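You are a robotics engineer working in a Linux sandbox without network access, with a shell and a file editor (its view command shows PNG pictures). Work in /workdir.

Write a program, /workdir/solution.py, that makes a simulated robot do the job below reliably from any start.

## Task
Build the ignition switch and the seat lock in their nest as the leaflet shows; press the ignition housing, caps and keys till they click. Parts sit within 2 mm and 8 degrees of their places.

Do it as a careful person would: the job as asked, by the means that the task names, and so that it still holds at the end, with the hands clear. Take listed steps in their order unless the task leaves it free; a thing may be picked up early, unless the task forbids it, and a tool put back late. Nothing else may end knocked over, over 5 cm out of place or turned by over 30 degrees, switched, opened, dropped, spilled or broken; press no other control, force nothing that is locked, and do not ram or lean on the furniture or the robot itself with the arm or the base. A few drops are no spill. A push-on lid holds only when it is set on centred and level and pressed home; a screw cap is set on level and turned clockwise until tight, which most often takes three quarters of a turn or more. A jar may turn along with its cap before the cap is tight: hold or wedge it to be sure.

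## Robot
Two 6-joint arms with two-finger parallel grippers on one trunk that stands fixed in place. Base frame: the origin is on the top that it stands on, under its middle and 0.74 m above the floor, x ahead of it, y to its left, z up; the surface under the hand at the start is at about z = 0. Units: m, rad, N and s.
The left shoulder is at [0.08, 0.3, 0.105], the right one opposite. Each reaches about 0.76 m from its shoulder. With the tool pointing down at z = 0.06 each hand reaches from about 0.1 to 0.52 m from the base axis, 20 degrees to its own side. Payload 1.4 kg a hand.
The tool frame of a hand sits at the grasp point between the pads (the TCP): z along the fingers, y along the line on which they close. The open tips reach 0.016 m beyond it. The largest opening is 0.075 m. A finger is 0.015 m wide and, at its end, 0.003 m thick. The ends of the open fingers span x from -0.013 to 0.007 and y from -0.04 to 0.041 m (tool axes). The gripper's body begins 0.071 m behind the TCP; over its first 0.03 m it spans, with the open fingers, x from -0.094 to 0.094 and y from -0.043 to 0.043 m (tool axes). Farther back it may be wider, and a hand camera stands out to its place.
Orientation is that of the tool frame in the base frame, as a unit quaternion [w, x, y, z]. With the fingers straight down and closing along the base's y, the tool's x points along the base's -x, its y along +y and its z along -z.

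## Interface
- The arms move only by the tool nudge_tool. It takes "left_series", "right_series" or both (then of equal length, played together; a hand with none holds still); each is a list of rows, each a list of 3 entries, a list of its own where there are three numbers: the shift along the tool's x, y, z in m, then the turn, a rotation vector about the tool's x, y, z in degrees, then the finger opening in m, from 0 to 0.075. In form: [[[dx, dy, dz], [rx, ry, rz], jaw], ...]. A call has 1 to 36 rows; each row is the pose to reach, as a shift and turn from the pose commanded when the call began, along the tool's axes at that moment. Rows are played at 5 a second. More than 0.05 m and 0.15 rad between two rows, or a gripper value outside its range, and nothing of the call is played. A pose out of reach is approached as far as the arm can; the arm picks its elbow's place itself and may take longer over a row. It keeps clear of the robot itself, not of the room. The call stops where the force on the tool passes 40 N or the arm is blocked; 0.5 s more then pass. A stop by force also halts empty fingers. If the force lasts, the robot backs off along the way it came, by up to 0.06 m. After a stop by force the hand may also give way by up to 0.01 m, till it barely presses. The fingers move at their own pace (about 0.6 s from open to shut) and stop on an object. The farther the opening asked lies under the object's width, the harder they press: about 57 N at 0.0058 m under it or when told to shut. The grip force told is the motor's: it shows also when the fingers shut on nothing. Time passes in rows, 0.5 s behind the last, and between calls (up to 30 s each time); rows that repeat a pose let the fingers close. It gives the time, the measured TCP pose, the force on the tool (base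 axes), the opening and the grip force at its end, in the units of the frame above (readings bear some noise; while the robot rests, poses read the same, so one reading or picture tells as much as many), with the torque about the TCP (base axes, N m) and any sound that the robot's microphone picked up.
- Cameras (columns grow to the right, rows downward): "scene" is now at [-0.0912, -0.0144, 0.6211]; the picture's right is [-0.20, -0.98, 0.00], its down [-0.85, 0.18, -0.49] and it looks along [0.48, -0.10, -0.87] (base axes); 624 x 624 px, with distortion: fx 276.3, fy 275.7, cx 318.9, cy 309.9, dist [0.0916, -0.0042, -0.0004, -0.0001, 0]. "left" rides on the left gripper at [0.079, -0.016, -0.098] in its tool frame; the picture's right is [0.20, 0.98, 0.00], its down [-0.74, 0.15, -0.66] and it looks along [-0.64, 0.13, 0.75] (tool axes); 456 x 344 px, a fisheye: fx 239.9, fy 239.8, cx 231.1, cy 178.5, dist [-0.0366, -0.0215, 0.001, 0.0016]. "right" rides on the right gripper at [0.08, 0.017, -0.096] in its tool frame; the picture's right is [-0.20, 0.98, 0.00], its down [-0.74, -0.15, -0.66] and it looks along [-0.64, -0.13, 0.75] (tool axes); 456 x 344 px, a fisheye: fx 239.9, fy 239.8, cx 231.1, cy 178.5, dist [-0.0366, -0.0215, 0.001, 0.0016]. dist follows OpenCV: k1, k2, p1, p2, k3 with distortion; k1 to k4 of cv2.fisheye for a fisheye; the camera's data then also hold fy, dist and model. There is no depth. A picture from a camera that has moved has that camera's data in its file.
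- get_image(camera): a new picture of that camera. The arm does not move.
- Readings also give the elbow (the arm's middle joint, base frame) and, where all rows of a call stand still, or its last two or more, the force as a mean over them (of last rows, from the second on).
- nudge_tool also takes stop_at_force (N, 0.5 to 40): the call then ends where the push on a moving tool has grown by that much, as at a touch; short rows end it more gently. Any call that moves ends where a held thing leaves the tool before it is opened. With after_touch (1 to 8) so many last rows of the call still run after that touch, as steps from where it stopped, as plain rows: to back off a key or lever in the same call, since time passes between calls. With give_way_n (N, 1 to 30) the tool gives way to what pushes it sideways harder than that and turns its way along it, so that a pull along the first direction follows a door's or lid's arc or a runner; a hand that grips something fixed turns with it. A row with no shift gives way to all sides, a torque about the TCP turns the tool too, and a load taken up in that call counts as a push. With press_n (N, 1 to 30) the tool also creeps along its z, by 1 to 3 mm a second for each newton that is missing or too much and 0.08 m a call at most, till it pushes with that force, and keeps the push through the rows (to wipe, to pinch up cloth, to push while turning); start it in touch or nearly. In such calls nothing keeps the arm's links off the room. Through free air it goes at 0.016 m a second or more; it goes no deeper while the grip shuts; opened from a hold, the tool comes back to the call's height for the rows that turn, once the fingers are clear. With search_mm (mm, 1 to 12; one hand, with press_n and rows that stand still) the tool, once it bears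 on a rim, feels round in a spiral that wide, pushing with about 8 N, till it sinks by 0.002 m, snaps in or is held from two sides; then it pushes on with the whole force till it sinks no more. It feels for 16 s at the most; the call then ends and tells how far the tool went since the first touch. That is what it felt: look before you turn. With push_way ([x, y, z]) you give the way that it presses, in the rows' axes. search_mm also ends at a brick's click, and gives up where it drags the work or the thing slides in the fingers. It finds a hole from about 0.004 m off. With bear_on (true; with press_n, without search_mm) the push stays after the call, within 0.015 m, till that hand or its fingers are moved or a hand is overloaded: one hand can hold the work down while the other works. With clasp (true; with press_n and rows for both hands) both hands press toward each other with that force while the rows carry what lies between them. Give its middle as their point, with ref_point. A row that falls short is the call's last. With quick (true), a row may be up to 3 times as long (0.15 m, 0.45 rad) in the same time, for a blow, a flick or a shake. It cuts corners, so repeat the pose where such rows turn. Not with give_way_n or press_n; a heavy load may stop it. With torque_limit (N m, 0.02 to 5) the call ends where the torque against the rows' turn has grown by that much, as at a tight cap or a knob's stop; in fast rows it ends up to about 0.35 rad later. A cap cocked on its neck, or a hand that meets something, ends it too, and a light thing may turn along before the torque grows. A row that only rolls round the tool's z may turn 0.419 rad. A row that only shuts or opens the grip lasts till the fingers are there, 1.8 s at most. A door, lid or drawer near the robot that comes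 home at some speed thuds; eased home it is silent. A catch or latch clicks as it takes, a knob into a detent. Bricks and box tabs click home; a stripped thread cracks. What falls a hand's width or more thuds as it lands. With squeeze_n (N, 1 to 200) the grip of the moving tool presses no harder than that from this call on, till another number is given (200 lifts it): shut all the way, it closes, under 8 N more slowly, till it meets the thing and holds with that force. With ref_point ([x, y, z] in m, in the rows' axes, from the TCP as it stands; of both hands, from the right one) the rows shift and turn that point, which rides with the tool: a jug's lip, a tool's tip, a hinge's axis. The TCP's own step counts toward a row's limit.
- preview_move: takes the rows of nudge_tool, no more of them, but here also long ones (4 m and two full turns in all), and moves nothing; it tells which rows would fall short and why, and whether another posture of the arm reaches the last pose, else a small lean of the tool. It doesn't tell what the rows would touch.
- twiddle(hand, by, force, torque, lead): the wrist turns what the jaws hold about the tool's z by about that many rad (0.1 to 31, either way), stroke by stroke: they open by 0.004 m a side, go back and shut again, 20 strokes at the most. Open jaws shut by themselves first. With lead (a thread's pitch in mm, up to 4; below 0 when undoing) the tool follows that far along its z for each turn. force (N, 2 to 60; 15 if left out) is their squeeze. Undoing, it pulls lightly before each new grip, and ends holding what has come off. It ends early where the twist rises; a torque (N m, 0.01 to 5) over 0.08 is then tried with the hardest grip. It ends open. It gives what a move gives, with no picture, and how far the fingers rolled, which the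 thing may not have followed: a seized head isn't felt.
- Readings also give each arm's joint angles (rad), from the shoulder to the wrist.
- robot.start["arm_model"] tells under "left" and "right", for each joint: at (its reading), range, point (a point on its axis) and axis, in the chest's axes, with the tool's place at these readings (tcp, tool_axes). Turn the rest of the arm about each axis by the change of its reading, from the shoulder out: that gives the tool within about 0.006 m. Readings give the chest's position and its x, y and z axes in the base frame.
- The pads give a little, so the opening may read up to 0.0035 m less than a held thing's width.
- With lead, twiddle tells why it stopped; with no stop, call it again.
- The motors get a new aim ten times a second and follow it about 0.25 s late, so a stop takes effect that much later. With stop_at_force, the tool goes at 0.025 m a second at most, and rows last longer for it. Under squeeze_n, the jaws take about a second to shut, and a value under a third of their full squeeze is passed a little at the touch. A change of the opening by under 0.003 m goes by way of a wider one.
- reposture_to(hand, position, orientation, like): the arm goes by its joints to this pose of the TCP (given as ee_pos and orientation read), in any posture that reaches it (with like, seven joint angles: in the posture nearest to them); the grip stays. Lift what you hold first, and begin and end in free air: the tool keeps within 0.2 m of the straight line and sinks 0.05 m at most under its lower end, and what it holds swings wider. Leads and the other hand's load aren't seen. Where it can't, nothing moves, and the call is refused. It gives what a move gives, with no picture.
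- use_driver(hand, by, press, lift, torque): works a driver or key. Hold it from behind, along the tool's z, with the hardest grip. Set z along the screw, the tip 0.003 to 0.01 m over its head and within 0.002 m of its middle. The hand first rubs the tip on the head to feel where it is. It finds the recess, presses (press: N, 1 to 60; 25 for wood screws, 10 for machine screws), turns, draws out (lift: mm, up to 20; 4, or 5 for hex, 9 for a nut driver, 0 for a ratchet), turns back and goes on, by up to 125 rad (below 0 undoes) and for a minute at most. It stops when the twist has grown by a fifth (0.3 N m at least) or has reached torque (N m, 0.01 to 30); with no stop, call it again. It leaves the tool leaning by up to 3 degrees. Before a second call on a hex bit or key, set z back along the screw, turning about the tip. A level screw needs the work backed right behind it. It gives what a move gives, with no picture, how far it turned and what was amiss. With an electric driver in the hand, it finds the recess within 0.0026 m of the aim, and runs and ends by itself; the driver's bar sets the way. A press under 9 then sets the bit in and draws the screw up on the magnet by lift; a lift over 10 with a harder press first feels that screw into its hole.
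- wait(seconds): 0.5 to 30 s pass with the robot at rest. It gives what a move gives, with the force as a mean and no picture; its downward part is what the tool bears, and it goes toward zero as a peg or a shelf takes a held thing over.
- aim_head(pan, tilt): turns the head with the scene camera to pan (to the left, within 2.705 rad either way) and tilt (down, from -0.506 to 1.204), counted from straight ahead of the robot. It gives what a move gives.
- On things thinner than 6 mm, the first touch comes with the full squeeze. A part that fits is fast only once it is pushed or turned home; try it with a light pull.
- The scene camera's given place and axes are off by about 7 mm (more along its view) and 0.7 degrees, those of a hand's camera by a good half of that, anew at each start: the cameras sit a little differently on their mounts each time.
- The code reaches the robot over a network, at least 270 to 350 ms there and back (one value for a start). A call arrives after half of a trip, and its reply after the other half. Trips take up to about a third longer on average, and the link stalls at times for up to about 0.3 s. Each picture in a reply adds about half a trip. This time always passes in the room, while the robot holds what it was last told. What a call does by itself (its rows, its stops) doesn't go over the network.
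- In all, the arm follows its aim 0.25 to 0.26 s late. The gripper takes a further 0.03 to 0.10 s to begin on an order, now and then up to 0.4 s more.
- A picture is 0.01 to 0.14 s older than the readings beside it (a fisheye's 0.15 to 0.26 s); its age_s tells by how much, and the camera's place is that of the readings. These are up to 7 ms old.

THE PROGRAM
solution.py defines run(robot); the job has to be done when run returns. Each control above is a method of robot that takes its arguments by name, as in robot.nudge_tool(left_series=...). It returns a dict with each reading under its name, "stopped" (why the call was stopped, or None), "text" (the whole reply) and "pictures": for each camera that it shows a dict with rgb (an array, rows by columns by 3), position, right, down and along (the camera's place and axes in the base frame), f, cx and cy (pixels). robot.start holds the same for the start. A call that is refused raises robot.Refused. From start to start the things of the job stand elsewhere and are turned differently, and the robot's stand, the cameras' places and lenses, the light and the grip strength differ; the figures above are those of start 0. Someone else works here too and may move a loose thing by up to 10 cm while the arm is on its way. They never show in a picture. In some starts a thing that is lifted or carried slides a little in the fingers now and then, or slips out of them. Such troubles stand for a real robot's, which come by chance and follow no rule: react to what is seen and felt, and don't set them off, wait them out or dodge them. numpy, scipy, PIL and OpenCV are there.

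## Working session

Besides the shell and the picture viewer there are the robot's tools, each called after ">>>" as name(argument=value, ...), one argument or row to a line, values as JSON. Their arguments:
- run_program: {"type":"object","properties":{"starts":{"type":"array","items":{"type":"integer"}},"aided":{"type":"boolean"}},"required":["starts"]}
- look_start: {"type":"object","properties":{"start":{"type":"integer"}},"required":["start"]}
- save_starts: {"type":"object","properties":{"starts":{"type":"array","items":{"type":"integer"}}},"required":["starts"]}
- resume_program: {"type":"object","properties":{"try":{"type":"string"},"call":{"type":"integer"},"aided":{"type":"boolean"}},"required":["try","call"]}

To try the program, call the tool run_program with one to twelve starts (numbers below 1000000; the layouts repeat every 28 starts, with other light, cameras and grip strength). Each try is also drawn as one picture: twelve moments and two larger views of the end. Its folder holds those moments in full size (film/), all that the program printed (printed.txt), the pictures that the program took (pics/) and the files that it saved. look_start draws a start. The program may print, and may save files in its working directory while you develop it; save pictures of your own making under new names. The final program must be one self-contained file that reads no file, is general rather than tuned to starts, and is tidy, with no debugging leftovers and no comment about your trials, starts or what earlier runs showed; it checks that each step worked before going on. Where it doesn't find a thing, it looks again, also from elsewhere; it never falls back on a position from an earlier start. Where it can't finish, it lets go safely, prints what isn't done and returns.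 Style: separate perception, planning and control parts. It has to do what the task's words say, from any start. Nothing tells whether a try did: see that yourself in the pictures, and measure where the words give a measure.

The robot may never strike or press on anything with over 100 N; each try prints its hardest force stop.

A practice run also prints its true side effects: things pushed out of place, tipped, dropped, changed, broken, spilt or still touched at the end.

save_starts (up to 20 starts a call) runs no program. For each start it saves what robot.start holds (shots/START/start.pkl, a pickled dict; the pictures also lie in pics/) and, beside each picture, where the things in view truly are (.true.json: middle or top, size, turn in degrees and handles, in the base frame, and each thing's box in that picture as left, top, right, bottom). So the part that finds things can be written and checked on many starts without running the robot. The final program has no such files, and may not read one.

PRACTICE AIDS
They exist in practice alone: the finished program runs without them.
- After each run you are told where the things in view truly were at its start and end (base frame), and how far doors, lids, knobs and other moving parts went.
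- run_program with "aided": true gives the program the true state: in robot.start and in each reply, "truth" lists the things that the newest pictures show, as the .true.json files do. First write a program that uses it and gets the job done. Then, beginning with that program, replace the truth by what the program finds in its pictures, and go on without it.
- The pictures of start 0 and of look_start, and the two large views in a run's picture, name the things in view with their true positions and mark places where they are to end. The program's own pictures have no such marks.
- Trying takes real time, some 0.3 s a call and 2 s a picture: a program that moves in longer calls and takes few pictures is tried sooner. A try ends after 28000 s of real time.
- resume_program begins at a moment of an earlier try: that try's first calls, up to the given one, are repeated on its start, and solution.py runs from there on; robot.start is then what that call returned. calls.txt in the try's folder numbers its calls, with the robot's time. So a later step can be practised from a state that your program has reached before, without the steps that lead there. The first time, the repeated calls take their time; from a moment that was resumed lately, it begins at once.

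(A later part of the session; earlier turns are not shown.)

>>> resume_program(
  try="053_start3010",
  call=151,
  aided=true,
)

```text
start 3010: the program ran to its end; ended at 355 s after 1 calls; force stops 0; side effects: sc seat is still touched; picture: runs/056_start3010/film.png
truly, at the start (base frame, m): contact block middle [0.169, 0.018, 0.01], turned -46.0 degrees; seat lock housing middle [0.333, 0.245, 0.015], turned -136.0 degrees; greased barrel middle [0.397, 0.467, 0.017], turned -2.0 degrees; greased barrel middle [0.208, 0.263, 0.017], turned 176.0 degrees; ignition housing middle [0.289, 0.366, 0.015], turned -63.0 degrees; black face cap middle [0.413, 0.134, 0.008], turned 164.0 degrees; silver face cap middle [0.212, -0.168, 0.008], turned -20.0 degrees; scooter key middle [0.333, -0.131, 0.031], turned -90.0 degrees; scooter key middle [0.333, -0.173, 0.031], turned -90.0 degrees; leaflet middle [0.557, 0.164, 0.133], turned -94.0 degrees; stock carton middle [0.66, -0.37, 0.045], turned -94.0 degrees; stock carton middle [0.65, 0.58, 0.045], turned -84.0 degrees
truly, at the end (base frame, m): contact block middle [0.293, 0.13, 0.016], turned -91.0 degrees; seat lock housing middle [0.303, 0.052, 0.029], turned -107.0 degrees; greased barrel middle [0.397, 0.467, 0.017], turned -2.0 degrees; greased barrel middle [0.208, 0.263, 0.017], turned 176.0 degrees; ignition housing middle [0.298, 0.13, 0.035], turned -89.0 degrees; black face cap middle [0.413, 0.134, 0.008], turned 164.0 degrees; silver face cap middle [0.212, -0.168, 0.008], turned -20.0 degrees; scooter key middle [0.333, -0.131, 0.031], turned -90.0 degrees; scooter key middle [0.333, -0.173, 0.031], turned -90.0 degrees; leaflet middle [0.557, 0.164, 0.133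], turned -94.0 degrees; stock carton middle [0.66, -0.37, 0.045], turned -94.0 degrees
{'name': 'seat lock housing', 'centre': [0.303, 0.052, 0.029], 'size': [0.042, 0.028, 0.029], 'yaw': -107.0, 'tilt': 10, 'foot_top_z': [0.012, 0.045]}
{'name': 'ignition housing', 'centre': [0.298, 0.13, 0.035], 'size': [0.059, 0.028, 0.029], 'yaw': -89.0, 'tilt': 0, 'foot_top_z': [0.02, 0.049]}
{'left_ee_pos': None, 'left_orientation': None, 'left_opening': None}
```

```bash
cd /workdir && cp dev/final_053.py solution.py; ls runs | tail -3
```

```text
054_start3010
055_start3010
056_start3010
```

```bash
cd /workdir && cmp solution.py dev/final_053.py && echo final_in_place
```

```text
final_in_place
```

>>> run_program(
  starts=[3012,3013,3014,3015,3016,3017,3018,3019,3020,3021,3022,3023],
  aided=false,
)

```text
start 3012: the program ran to its end; ended at 499 s after 244 calls; force stops 0; side effects: none; picture: runs/057_start3012/film.png
truly, at the start (base frame, m): contact block middle [0.157, -0.261, 0.01], turned -11.0 degrees; seat lock housing middle [0.269, -0.345, 0.015], turned 90.0 degrees; greased barrel middle [0.223, 0.117, 0.017], turned -29.0 degrees; greased barrel middle [0.175, -0.077, 0.017], turned 157.0 degrees; ignition housing middle [0.089, 0.093, 0.015], turned -93.0 degrees; black face cap middle [0.16, 0.236, 0.008], turned -115.0 degrees; silver face cap middle [0.195, 0.023, 0.008], turned 166.0 degrees; scooter key middle [0.333, -0.281, 0.031], turned -90.0 degrees; scooter key middle [0.333, -0.323, 0.031], turned -90.0 degrees; stock carton middle [0.65, 0.43, 0.045], turned -84.0 degrees; leaflet middle [0.525, 0.013, 0.133], turned -88.0 degrees; stock carton middle [0.66, -0.52, 0.045], turned -94.0 degrees
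truly, at the end (base frame, m): contact block middle [0.293, -0.02, 0.016], turned -90.0 degrees; seat lock housing middle [0.301, -0.094, 0.021], turned -91.0 degrees; greased barrel middle [0.298, -0.094, 0.026], turned -93.0 degrees; greased barrel middle [0.298, -0.019, 0.04], turned 92.0 degrees; ignition housing middle [0.298, -0.02, 0.035], turned -90.0 degrees; black face cap middle [0.298, -0.02, 0.051], turned -84.0 degrees; silver face cap middle [0.298, -0.094, 0.037], turned 137.0 degrees; scooter key middle [0.297, -0.019, 0.056], turned -91.0 degrees; scooter key middle [0.297, -0.094, 0.042], turned -91.0 degrees; stock carton middle [0.65, 0.43, 0.045], turned -84.0 degrees
contact block: the contact block does not go home; trying again

start 3013: the program ran to its end; ended at 507 s after 252 calls; force stops 0; side effects: none; picture: runs/057_start3013/film.png
truly, at the start (base frame, m): contact block middle [0.167, 0.099, 0.01], turned 179.0 degrees; seat lock housing middle [0.417, 0.016, 0.015], turned 133.0 degrees; greased barrel middle [0.307, 0.208, 0.017], turned 17.0 degrees; greased barrel middle [0.306, 0.135, 0.017], turned -66.0 degrees; ignition housing middle [0.26, 0.387, 0.015], turned -89.0 degrees; black face cap middle [0.181, -0.038, 0.008], turned -26.0 degrees; silver face cap middle [0.159, -0.228, 0.008], turned -141.0 degrees; scooter key middle [0.333, -0.231, 0.031], turned -90.0 degrees; scooter key middle [0.333, -0.273, 0.031], turned -90.0 degrees; leaflet middle [0.582, 0.09, 0.133], turned -88.0 degrees; stock carton middle [0.65, 0.48, 0.045], turned -84.0 degrees; stock carton middle [0.66, -0.47, 0.045], turned -94.0 degrees
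truly, at the end (base frame, m): contact block middle [0.294, 0.03, 0.016], turned -90.0 degrees; seat lock housing middle [0.301, -0.044, 0.021], turned -90.0 degrees; greased barrel middle [0.297, -0.044, 0.026], turned -90.0 degrees; ignition housing middle [0.298, 0.03, 0.035], turned -89.0 degrees; black face cap middle [0.298, 0.03, 0.051], turned 4.0 degrees; silver face cap middle [0.298, -0.044, 0.037], turned -157.0 degrees; scooter key middle [0.298, -0.044, 0.042], turned -91.0 degrees; scooter key middle [0.298, 0.03, 0.056], turned -90.0 degrees; stock carton middle [0.65, 0.48, 0.045], turned -84.0 degrees

start 3014: the program ran to its end; ended at 522 s after 249 calls; force stops 0; side effects: none; picture: runs/057_start3014/film.png
truly, at the start (base frame, m): contact block middle [0.201, 0.092, 0.01], turned 23.0 degrees; seat lock housing middle [0.382, -0.101, 0.015], turned -65.0 degrees; greased barrel middle [0.211, -0.004, 0.017], turned 1.0 degrees; greased barrel middle [0.389, 0.031, 0.017], turned 166.0 degrees; ignition housing middle [0.302, 0.203, 0.015], turned 3.0 degrees; black face cap middle [0.403, 0.161, 0.008], turned 77.0 degrees; silver face cap middle [0.332, 0.132, 0.008], turned -131.0 degrees; scooter key middle [0.333, -0.231, 0.031], turned -90.0 degrees; scooter key middle [0.333, -0.273, 0.031], turned -90.0 degrees; leaflet middle [0.548, 0.091, 0.133], turned -86.0 degrees; stock carton middle [0.65, 0.48, 0.045], turned -84.0 degrees; stock carton middle [0.66, -0.47, 0.045], turned -94.0 degrees
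truly, at the end (base frame, m): contact block middle [0.293, 0.03, 0.016], turned -90.0 degrees; seat lock housing middle [0.301, -0.044, 0.021], turned -90.0 degrees; greased barrel middle [0.298, 0.03, 0.04], turned 90.0 degrees; ignition housing middle [0.298, 0.03, 0.035], turned -90.0 degrees; black face cap middle [0.298, 0.03, 0.051], turned 122.0 degrees; silver face cap middle [0.298, -0.044, 0.037], turned -176.0 degrees; scooter key middle [0.297, -0.043, 0.042], turned -90.0 degrees; scooter key middle [0.297, 0.03, 0.056], turned -90.0 degrees

start 3015: the program ran to its end; ended at 669 s after 308 calls; force stops 0; side effects: none; picture: runs/057_start3015/film.png
truly, at the start (base frame, m): contact block middle [0.213, 0.036, 0.01], turned 105.0 degrees; seat lock housing middle [0.409, 0.089, 0.015], turned -110.0 degrees; greased barrel middle [0.317, 0.475, 0.017], turned 171.0 degrees; ignition housing middle [0.206, 0.201, 0.015], turned 102.0 degrees; black face cap middle [0.15, 0.176, 0.008], turned -34.0 degrees; silver face cap middle [0.165, -0.179, 0.008], turned -94.0 degrees; scooter key middle [0.333, -0.081, 0.031], turned -90.0 degrees; scooter key middle [0.333, -0.123, 0.031], turned -90.0 degrees; leaflet middle [0.569, 0.169, 0.133], turned -90.0 degrees; stock carton middle [0.66, -0.32, 0.045], turned -94.0 degrees; stock carton middle [0.65, 0.63, 0.045], turned -84.0 degrees
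truly, at the end (base frame, m): contact block middle [0.293, 0.18, 0.016], turned -91.0 degrees; seat lock housing middle [0.301, 0.106, 0.021], turned -90.0 degrees; greased barrel middle [0.298, 0.18, 0.04], turned 89.0 degrees; greased barrel middle [0.299, 0.106, 0.026], turned -89.0 degrees; ignition housing middle [0.298, 0.18, 0.035], turned 90.0 degrees; black face cap middle [0.298, 0.18, 0.051], turned -50.0 degrees; silver face cap middle [0.298, 0.106, 0.037], turned 72.0 degrees; scooter key middle [0.299, 0.18, 0.056], turned -90.0 degrees; scooter key middle [0.299, 0.105, 0.042], turned 90.0 degrees; stock carton middle [0.66, -0.32, 0.045], turned -94.0 degrees
seat lock housing: the grip on the seat housing has the wrong width; trying again
seat lock housing: the seat lock housing does not go home; trying again

start 3016: the program ran to its end; ended at 545 s after 270 calls; force stops 0; side effects: none; picture: runs/057_start3016/film.png
truly, at the start (base frame, m): contact block middle [0.434, 0.081, 0.01], turned -146.0 degrees; seat lock housing middle [0.286, 0.115, 0.015], turned -78.0 degrees; greased barrel middle [0.401, -0.095, 0.017], turned 180.0 degrees; greased barrel middle [0.19, -0.046, 0.017], turned -47.0 degrees; ignition housing middle [0.193, 0.203, 0.015], turned -111.0 degrees; black face cap middle [0.369, -0.205, 0.008], turned -16.0 degrees; silver face cap middle [0.208, -0.098, 0.008], turned -45.0 degrees; scooter key middle [0.333, -0.281, 0.031], turned -90.0 degrees; scooter key middle [0.333, -0.323, 0.031], turned -90.0 degrees; leaflet middle [0.572, -0.184, 0.133], turned -86.0 degrees; stock carton middle [0.65, 0.43, 0.045], turned -84.0 degrees; stock carton middle [0.66, -0.52, 0.045], turned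 -94.0 degrees
truly, at the end (base frame, m): contact block middle [0.293, -0.02, 0.016], turned -89.0 degrees; seat lock housing middle [0.301, -0.094, 0.021], turned -88.0 degrees; greased barrel middle [0.298, -0.02, 0.04], turned -88.0 degrees; ignition housing middle [0.298, -0.02, 0.035], turned 91.0 degrees; black face cap middle [0.298, -0.02, 0.051], turned 13.0 degrees; silver face cap middle [0.298, -0.094, 0.037], turned -61.0 degrees; scooter key middle [0.297, -0.02, 0.056], turned -90.0 degrees; scooter key middle [0.297, -0.094, 0.042], turned -90.0 degrees; stock carton middle [0.65, 0.43, 0.045], turned -84.0 degrees
ignition housing: stopped in row 1 (left hand): the held thing left the tool; the commanded pose is now the measured one; trying again
ignition housing: the part has slipped out; trying again
stopped in row 1 (left hand): the held thing left the tool; the commanded pose is now the measured one; trying again
seat lock housing: the seat lock housing does not go home; trying again

start 3017: the program ran to its end; ended at 505 s after 236 calls; force stops 0; side effects: none; picture: runs/057_start3017/film.png
truly, at the start (base frame, m): contact block middle [0.459, 0.298, 0.01], turned -102.0 degrees; seat lock housing middle [0.228, -0.179, 0.015], turned 178.0 degrees; greased barrel middle [0.529, 0.143, 0.017], turned 173.0 degrees; greased barrel middle [0.239, 0.211, 0.017], turned 71.0 degrees; ignition housing middle [0.11, 0.118, 0.015], turned 105.0 degrees; black face cap middle [0.42, 0.046, 0.008], turned -72.0 degrees; silver face cap middle [0.276, 0.083, 0.008], turned -94.0 degrees; scooter key middle [0.333, -0.281, 0.031], turned -90.0 degrees; scooter key middle [0.333, -0.323, 0.031], turned -90.0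 degrees; leaflet middle [0.578, -0.101, 0.133], turned -87.0 degrees; stock carton middle [0.65, 0.43, 0.045], turned -84.0 degrees; stock carton middle [0.66, -0.52, 0.045], turned -94.0 degrees
truly, at the end (base frame, m): contact block middle [0.293, -0.02, 0.016], turned -90.0 degrees; seat lock housing middle [0.301, -0.094, 0.021], turned -90.0 degrees; ignition housing middle [0.298, -0.02, 0.035], turned 91.0 degrees; black face cap middle [0.298, -0.02, 0.051], turned -42.0 degrees; silver face cap middle [0.298, -0.094, 0.037], turned -108.0 degrees; scooter key middle [0.298, -0.094, 0.042], turned -90.0 degrees; scooter key middle [0.297, -0.019, 0.056], turned -90.0 degrees; stock carton middle [0.65, 0.43, 0.045], turned -84.0 degrees
contact block: the contact block does not go home; trying again

start 3018: the program ran to its end; ended at 486 s after 229 calls; force stops 0; side effects: none; picture: runs/057_start3018/film.png
truly, at the start (base frame, m): contact block middle [0.485, 0.35, 0.01], turned 86.0 degrees; seat lock housing middle [0.429, 0.045, 0.015], turned 128.0 degrees; greased barrel middle [0.345, 0.249, 0.017], turned 146.0 degrees; greased barrel middle [0.44, 0.163, 0.017], turned -179.0 degrees; ignition housing middle [0.361, 0.143, 0.015], turned 121.0 degrees; black face cap middle [0.352, -0.028, 0.008], turned 119.0 degrees; silver face cap middle [0.211, -0.014, 0.008], turned -23.0 degrees; scooter key middle [0.333, -0.131, 0.031], turned -90.0 degrees; scooter key middle [0.333, -0.173, 0.031], turned -90.0 degrees; leaflet middle [0.604, 0.095, 0.133], turned -89.0 degrees; stock carton middle [0.66, -0.37, 0.045], turned -94.0 degrees; stock carton middle [0.65, 0.58, 0.045], turned -84.0 degrees
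truly, at the end (base frame, m): contact block middle [0.294, 0.13, 0.016], turned -89.0 degrees; seat lock housing middle [0.301, 0.056, 0.021], turned -89.0 degrees; greased barrel middle [0.298, 0.13, 0.04], turned 88.0 degrees; greased barrel middle [0.298, 0.056, 0.026], turned -88.0 degrees; ignition housing middle [0.298, 0.13, 0.035], turned 90.0 degrees; black face cap middle [0.298, 0.13, 0.051], turned 120.0 degrees; silver face cap middle [0.298, 0.056, 0.037], turned 8.0 degrees; scooter key middle [0.297, 0.13, 0.056], turned 90.0 degrees; scooter key middle [0.297, 0.056, 0.042], turned -91.0 degrees; stock carton middle [0.66, -0.37, 0.045], turned -94.0 degrees

start 3019: the program ran to its end; ended at 595 s after 276 calls; force stops 0; side effects: none; picture: runs/057_start3019/film.png
truly, at the start (base frame, m): contact block middle [0.321, 0.177, 0.01], turned 29.0 degrees; seat lock housing middle [0.274, -0.167, 0.015], turned -74.0 degrees; greased barrel middle [0.222, 0.204, 0.017], turned 83.0 degrees; greased barrel middle [0.228, -0.034, 0.017], turned 150.0 degrees; ignition housing middle [0.426, 0.302, 0.015], turned -129.0 degrees; black face cap middle [0.096, -0.027, 0.008], turned -101.0 degrees; silver face cap middle [0.386, 0.017, 0.008], turned 41.0 degrees; scooter key middle [0.333, -0.231, 0.031], turned -90.0 degrees; scooter key middle [0.333, -0.273, 0.031], turned -90.0 degrees; leaflet middle [0.591, 0.062, 0.133], turned -85.0 degrees; stock carton middle [0.65, 0.48, 0.045], turned -84.0 degrees; stock carton middle [0.66, -0.47, 0.045], turned -94.0 degrees
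truly, at the end (base frame, m): contact block middle [0.294, 0.03, 0.016], turned -90.0 degrees; seat lock housing middle [0.301, -0.044, 0.021], turned -90.0 degrees; greased barrel middle [0.298, 0.031, 0.04], turned 87.0 degrees; ignition housing middle [0.298, 0.03, 0.035], turned -90.0 degrees; black face cap middle [0.298, 0.03, 0.051], turned 153.0 degrees; silver face cap middle [0.298, -0.044, 0.037], turned 146.0 degrees; scooter key middle [0.297, -0.044, 0.042], turned -91.0 degrees; scooter key middle [0.298, 0.031, 0.056], turned -91.0 degrees
ignition housing: stopped in row 8 (left hand): the held thing left the tool; the commanded pose is now the measured one; trying again
silver cap: the silver cap does not go home; trying again

start 3020: the program ran to its end; ended at 510 s after 252 calls; force stops 0; side effects: none; picture: runs/057_start3020/film.png
truly, at the start (base frame, m): contact block middle [0.207, 0.116, 0.01], turned -76.0 degrees; seat lock housing middle [0.098, 0.012, 0.015], turned -91.0 degrees; greased barrel middle [0.255, 0.152, 0.017], turned 84.0 degrees; greased barrel middle [0.283, 0.319, 0.017], turned 49.0 degrees; ignition housing middle [0.351, 0.013, 0.015], turned 180.0 degrees; black face cap middle [0.353, 0.286, 0.008], turned 178.0 degrees; silver face cap middle [0.312, -0.193, 0.008], turned -100.0 degrees; scooter key middle [0.283, -0.281, 0.031], turned -90.0 degrees; scooter key middle [0.283, -0.323, 0.031], turned -90.0 degrees; leaflet middle [0.504, -0.082, 0.133], turned -90.0 degrees; stock carton middle [0.6, 0.43, 0.045], turned -84.0 degrees; stock carton middle [0.61, -0.52, 0.045], turned -94.0 degrees
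truly, at the end (base frame, m): contact block middle [0.243, -0.02, 0.016], turned -90.0 degrees; seat lock housing middle [0.251, -0.094, 0.021], turned -90.0 degrees; greased barrel middle [0.248, -0.094, 0.026], turned -89.0 degrees; ignition housing middle [0.248, -0.02, 0.035], turned 90.0 degrees; black face cap middle [0.248, -0.02, 0.051], turned 118.0 degrees; silver face cap middle [0.248, -0.094, 0.037], turned -85.0 degrees; scooter key middle [0.247, -0.02, 0.056], turned -91.0 degrees; scooter key middle [0.248, -0.094, 0.042], turned -90.0 degrees; stock carton middle [0.6, 0.43, 0.045], turned -84.0 degrees; stock carton middle [0.61, -0.52, 0.045], turned -94.0 degrees

start 3021: the program ran to its end; ended at 507 s after 236 calls; force stops 0; side effects: none; picture: runs/057_start3021/film.png
truly, at the start (base frame, m): contact block middle [0.4, -0.178, 0.01], turned -23.0 degrees; seat lock housing middle [0.146, -0.023, 0.015], turned 94.0 degrees; greased barrel middle [0.33, 0.165, 0.017], turned -161.0 degrees; greased barrel middle [0.34, 0.279, 0.017], turned -130.0 degrees; ignition housing middle [0.43, -0.029, 0.015], turned 58.0 degrees; black face cap middle [0.251, 0.175, 0.008], turned 75.0 degrees; silver face cap middle [0.416, -0.239, 0.008], turned 84.0 degrees; scooter key middle [0.333, -0.231, 0.031], turned -90.0 degrees; scooter key middle [0.333, -0.273, 0.031], turned -90.0 degrees; leaflet middle [0.592, -0.038, 0.133], turned -86.0 degrees; stock carton middle [0.65, 0.48, 0.045], turned -84.0 degrees; stock carton middle [0.66, -0.47, 0.045], turned -94.0 degrees
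truly, at the end (base frame, m): contact block middle [0.293, 0.03, 0.016], turned -90.0 degrees; seat lock housing middle [0.301, -0.044, 0.021], turned -90.0 degrees; greased barrel middle [0.298, -0.044, 0.026], turned 89.0 degrees; ignition housing middle [0.298, 0.03, 0.035], turned 91.0 degrees; black face cap middle [0.298, 0.03, 0.051], turned 60.0 degrees; silver face cap middle [0.298, -0.044, 0.037], turned 114.0 degrees; scooter key middle [0.298, -0.044, 0.042], turned -91.0 degrees; scooter key middle [0.298, 0.03, 0.056], turned -91.0 degrees

start 3022: the program ran to its end; ended at 456 s after 234 calls; force stops 0; side effects: none; picture: runs/057_start3022/film.png
truly, at the start (base frame, m): contact block middle [0.367, 0.039, 0.01], turned 170.0 degrees; seat lock housing middle [0.115, -0.155, 0.015], turned -71.0 degrees; greased barrel middle [0.327, 0.21, 0.017], turned -67.0 degrees; greased barrel middle [0.132, 0.227, 0.017], turned -150.0 degrees; ignition housing middle [0.43, -0.008, 0.015], turned -62.0 degrees; black face cap middle [0.26, 0.151, 0.008], turned -41.0 degrees; silver face cap middle [0.19, -0.093, 0.008], turned -8.0 degrees; scooter key middle [0.333, -0.231, 0.031], turned -90.0 degrees; scooter key middle [0.333, -0.273, 0.031], turned -90.0 degrees; leaflet middle [0.585, -0.04, 0.133], turned -92.0 degrees; stock carton middle [0.66, -0.47, 0.045], turned -94.0 degrees; stock carton middle [0.65, 0.48, 0.045], turned -84.0 degrees
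truly, at the end (base frame, m): contact block middle [0.294, 0.03, 0.016], turned -89.0 degrees; seat lock housing middle [0.301, -0.044, 0.021], turned -90.0 degrees; greased barrel middle [0.298, -0.044, 0.026], turned 92.0 degrees; ignition housing middle [0.298, 0.03, 0.035], turned -91.0 degrees; black face cap middle [0.298, 0.03, 0.051], turned 49.0 degrees; silver face cap middle [0.298, -0.044, 0.037], turned -23.0 degrees; scooter key middle [0.297, -0.044, 0.042], turned -90.0 degrees; scooter key middle [0.299, 0.03, 0.056], turned -91.0 degrees; stock carton middle [0.65, 0.48, 0.045], turned -84.0 degrees; stock carton middle [0.66, -0.47, 0.045], turned -94.0 degrees

start 3023: the program ran to its end; ended at 651 s after 295 calls; force stops 0; side effects: none; picture: runs/057_start3023/film.png
truly, at the start (base frame, m): contact block middle [0.448, 0.425, 0.01], turned -98.0 degrees; seat lock housing middle [0.339, -0.098, 0.015], turned 83.0 degrees; greased barrel middle [0.477, 0.316, 0.017], turned 26.0 degrees; greased barrel middle [0.256, 0.223, 0.017], turned -71.0 degrees; ignition housing middle [0.193, 0.147, 0.015], turned 148.0 degrees; black face cap middle [0.36, 0.198, 0.008], turned -9.0 degrees; silver face cap middle [0.172, -0.232, 0.008], turned -157.0 degrees; scooter key middle [0.333, -0.181, 0.031], turned -90.0 degrees; scooter key middle [0.333, -0.223, 0.031], turned -90.0 degrees; leaflet middle [0.559, 0.068, 0.133], turned -82.0 degrees; stock carton middle [0.66, -0.42, 0.045], turned -94.0 degrees; stock carton middle [0.65, 0.53, 0.045], turned -84.0 degrees
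truly, at the end (base frame, m): contact block middle [0.294, 0.08, 0.016], turned -92.0 degrees; seat lock housing middle [0.301, 0.006, 0.021], turned -91.0 degrees; greased barrel middle [0.298, 0.006, 0.026], turned 89.0 degrees; ignition housing middle [0.298, 0.08, 0.035], turned 89.0 degrees; black face cap middle [0.298, 0.08, 0.051], turned 6.0 degrees; silver face cap middle [0.298, 0.006, 0.037], turned -36.0 degrees; scooter key middle [0.297, 0.006, 0.042], turned -90.0 degrees; scooter key middle [0.299, 0.08, 0.056], turned 89.0 degrees; stock carton middle [0.66, -0.42, 0.045], turned -94.0 degrees
seat lock housing: the seat lock housing does not go home; trying again
ignition barrel: the grip on the barrel has the wrong width; trying again
```

```bash
cd /workdir && cat runs/057_start3017/pics/$(ls runs/057_start3017/pics | grep json | tail -1) | tr -d ' \n' | cut -c1-500; echo; python - <<'E'
import cv2, numpy as np, glob
ims=[]
for s in range(3012,3024):
    f=sorted(glob.glob(f'runs/057_start{s}/pics/*.png'))[-1]
    im=cv2.imread(f)[20:260,90:410].copy()
    im=cv2.convertScaleAbs(im,alpha=1.4)
    cv2.putText(im,str(s),(5,18),0,0.6,(0,255,255),2); ims.append(im)
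cv2.imwrite('/tmp/m.png',np.vstack([np.hstack(ims[i:i+4]) for i in range(0,12,4)]))
fs=sorted(glob.glob('runs/057_start3017/pics/*.png'))[-36:-12]
ims=[]
for f in fs:
    im=cv2.convertScaleAbs(cv2.imread(f)[40:240,120:360],alpha=1.4)
    cv2.putText(im,f.split('/')[-1][:5],(5,18),0,0.6,(0,255,255),2); ims.append(im)
cv2.imwrite('/tmp/n.png',np.vstack([np.hstack(ims[i:i+6]) for i in range(0,24,6)]))
E
```

```text
{"position":[0.2116,-0.0652,0.1931],"right":[0.2385,0.9682,0.0755],"down":[0.6967,-0.2248,0.6812],"along":[0.6765,-0.11,-0.7282],"f":239.9,"cx":231.1,"cy":178.5,"fy":239.8,"dist":[-0.0366,-0.0215,0.001,0.0016],"model":"fisheye","age_s":0.237}
```

View /tmp/m.png

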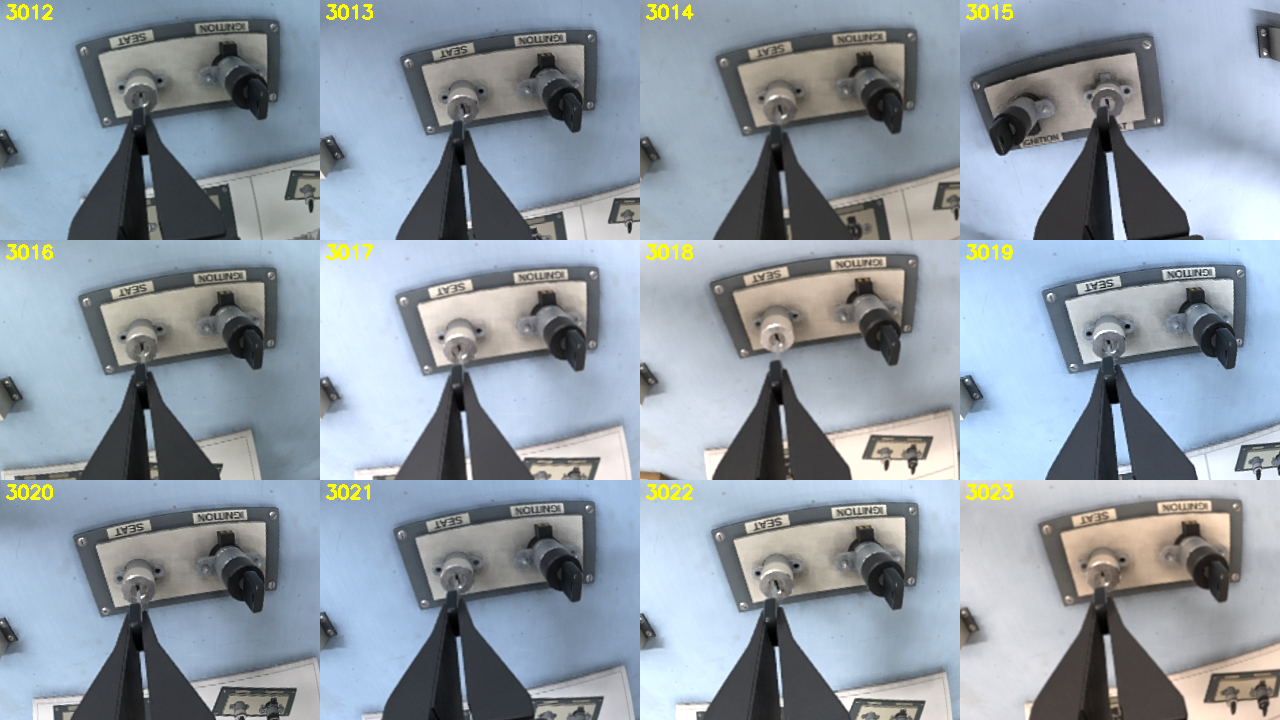

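View /tmp/n.png

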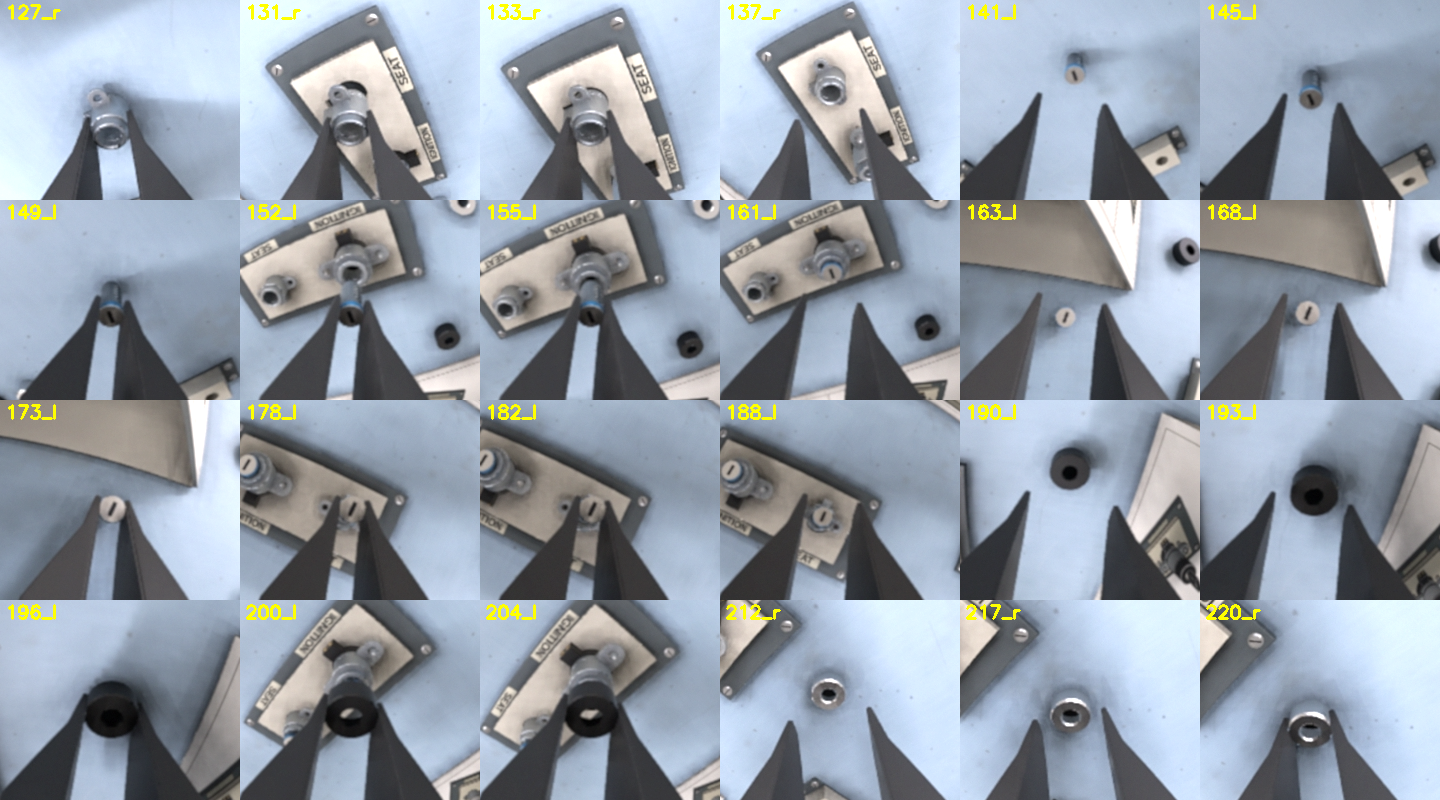

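```bash
cd /workdir && cmp solution.py runs/057_start3023/solution.py && cmp solution.py runs/053_start3000/solution.py && echo "tested file in place"; grep -niE 'truth|debug|TODO|pickle|open\(|trial|earlier run|start [0-9]' solution.py; for p in '^[a-z ]*: (the part has slipped out|stopped in row.*left the tool)' 'does not go home' 'wrong width' 'Stopped:'; do echo "== $p"; grep -cE "$p" runs/053_*/printed.txt runs/057_*/printed.txt | grep -v ':0' | sed 's/runs.0.._start//; s/.printed.txt//' | tr '\n' ' '; echo; done
```

```text
tested file in place
== ^[a-z ]*: (the part has slipped out|stopped in row.*left the tool)
3008:1 3010:1 3011:3 3016:2 3019:1 
== does not go home
3010:4 3012:1 3015:1 3016:1 3017:1 3019:1 3023:1 
== wrong width
3010:1 3015:1 3023:1 
== Stopped:
```

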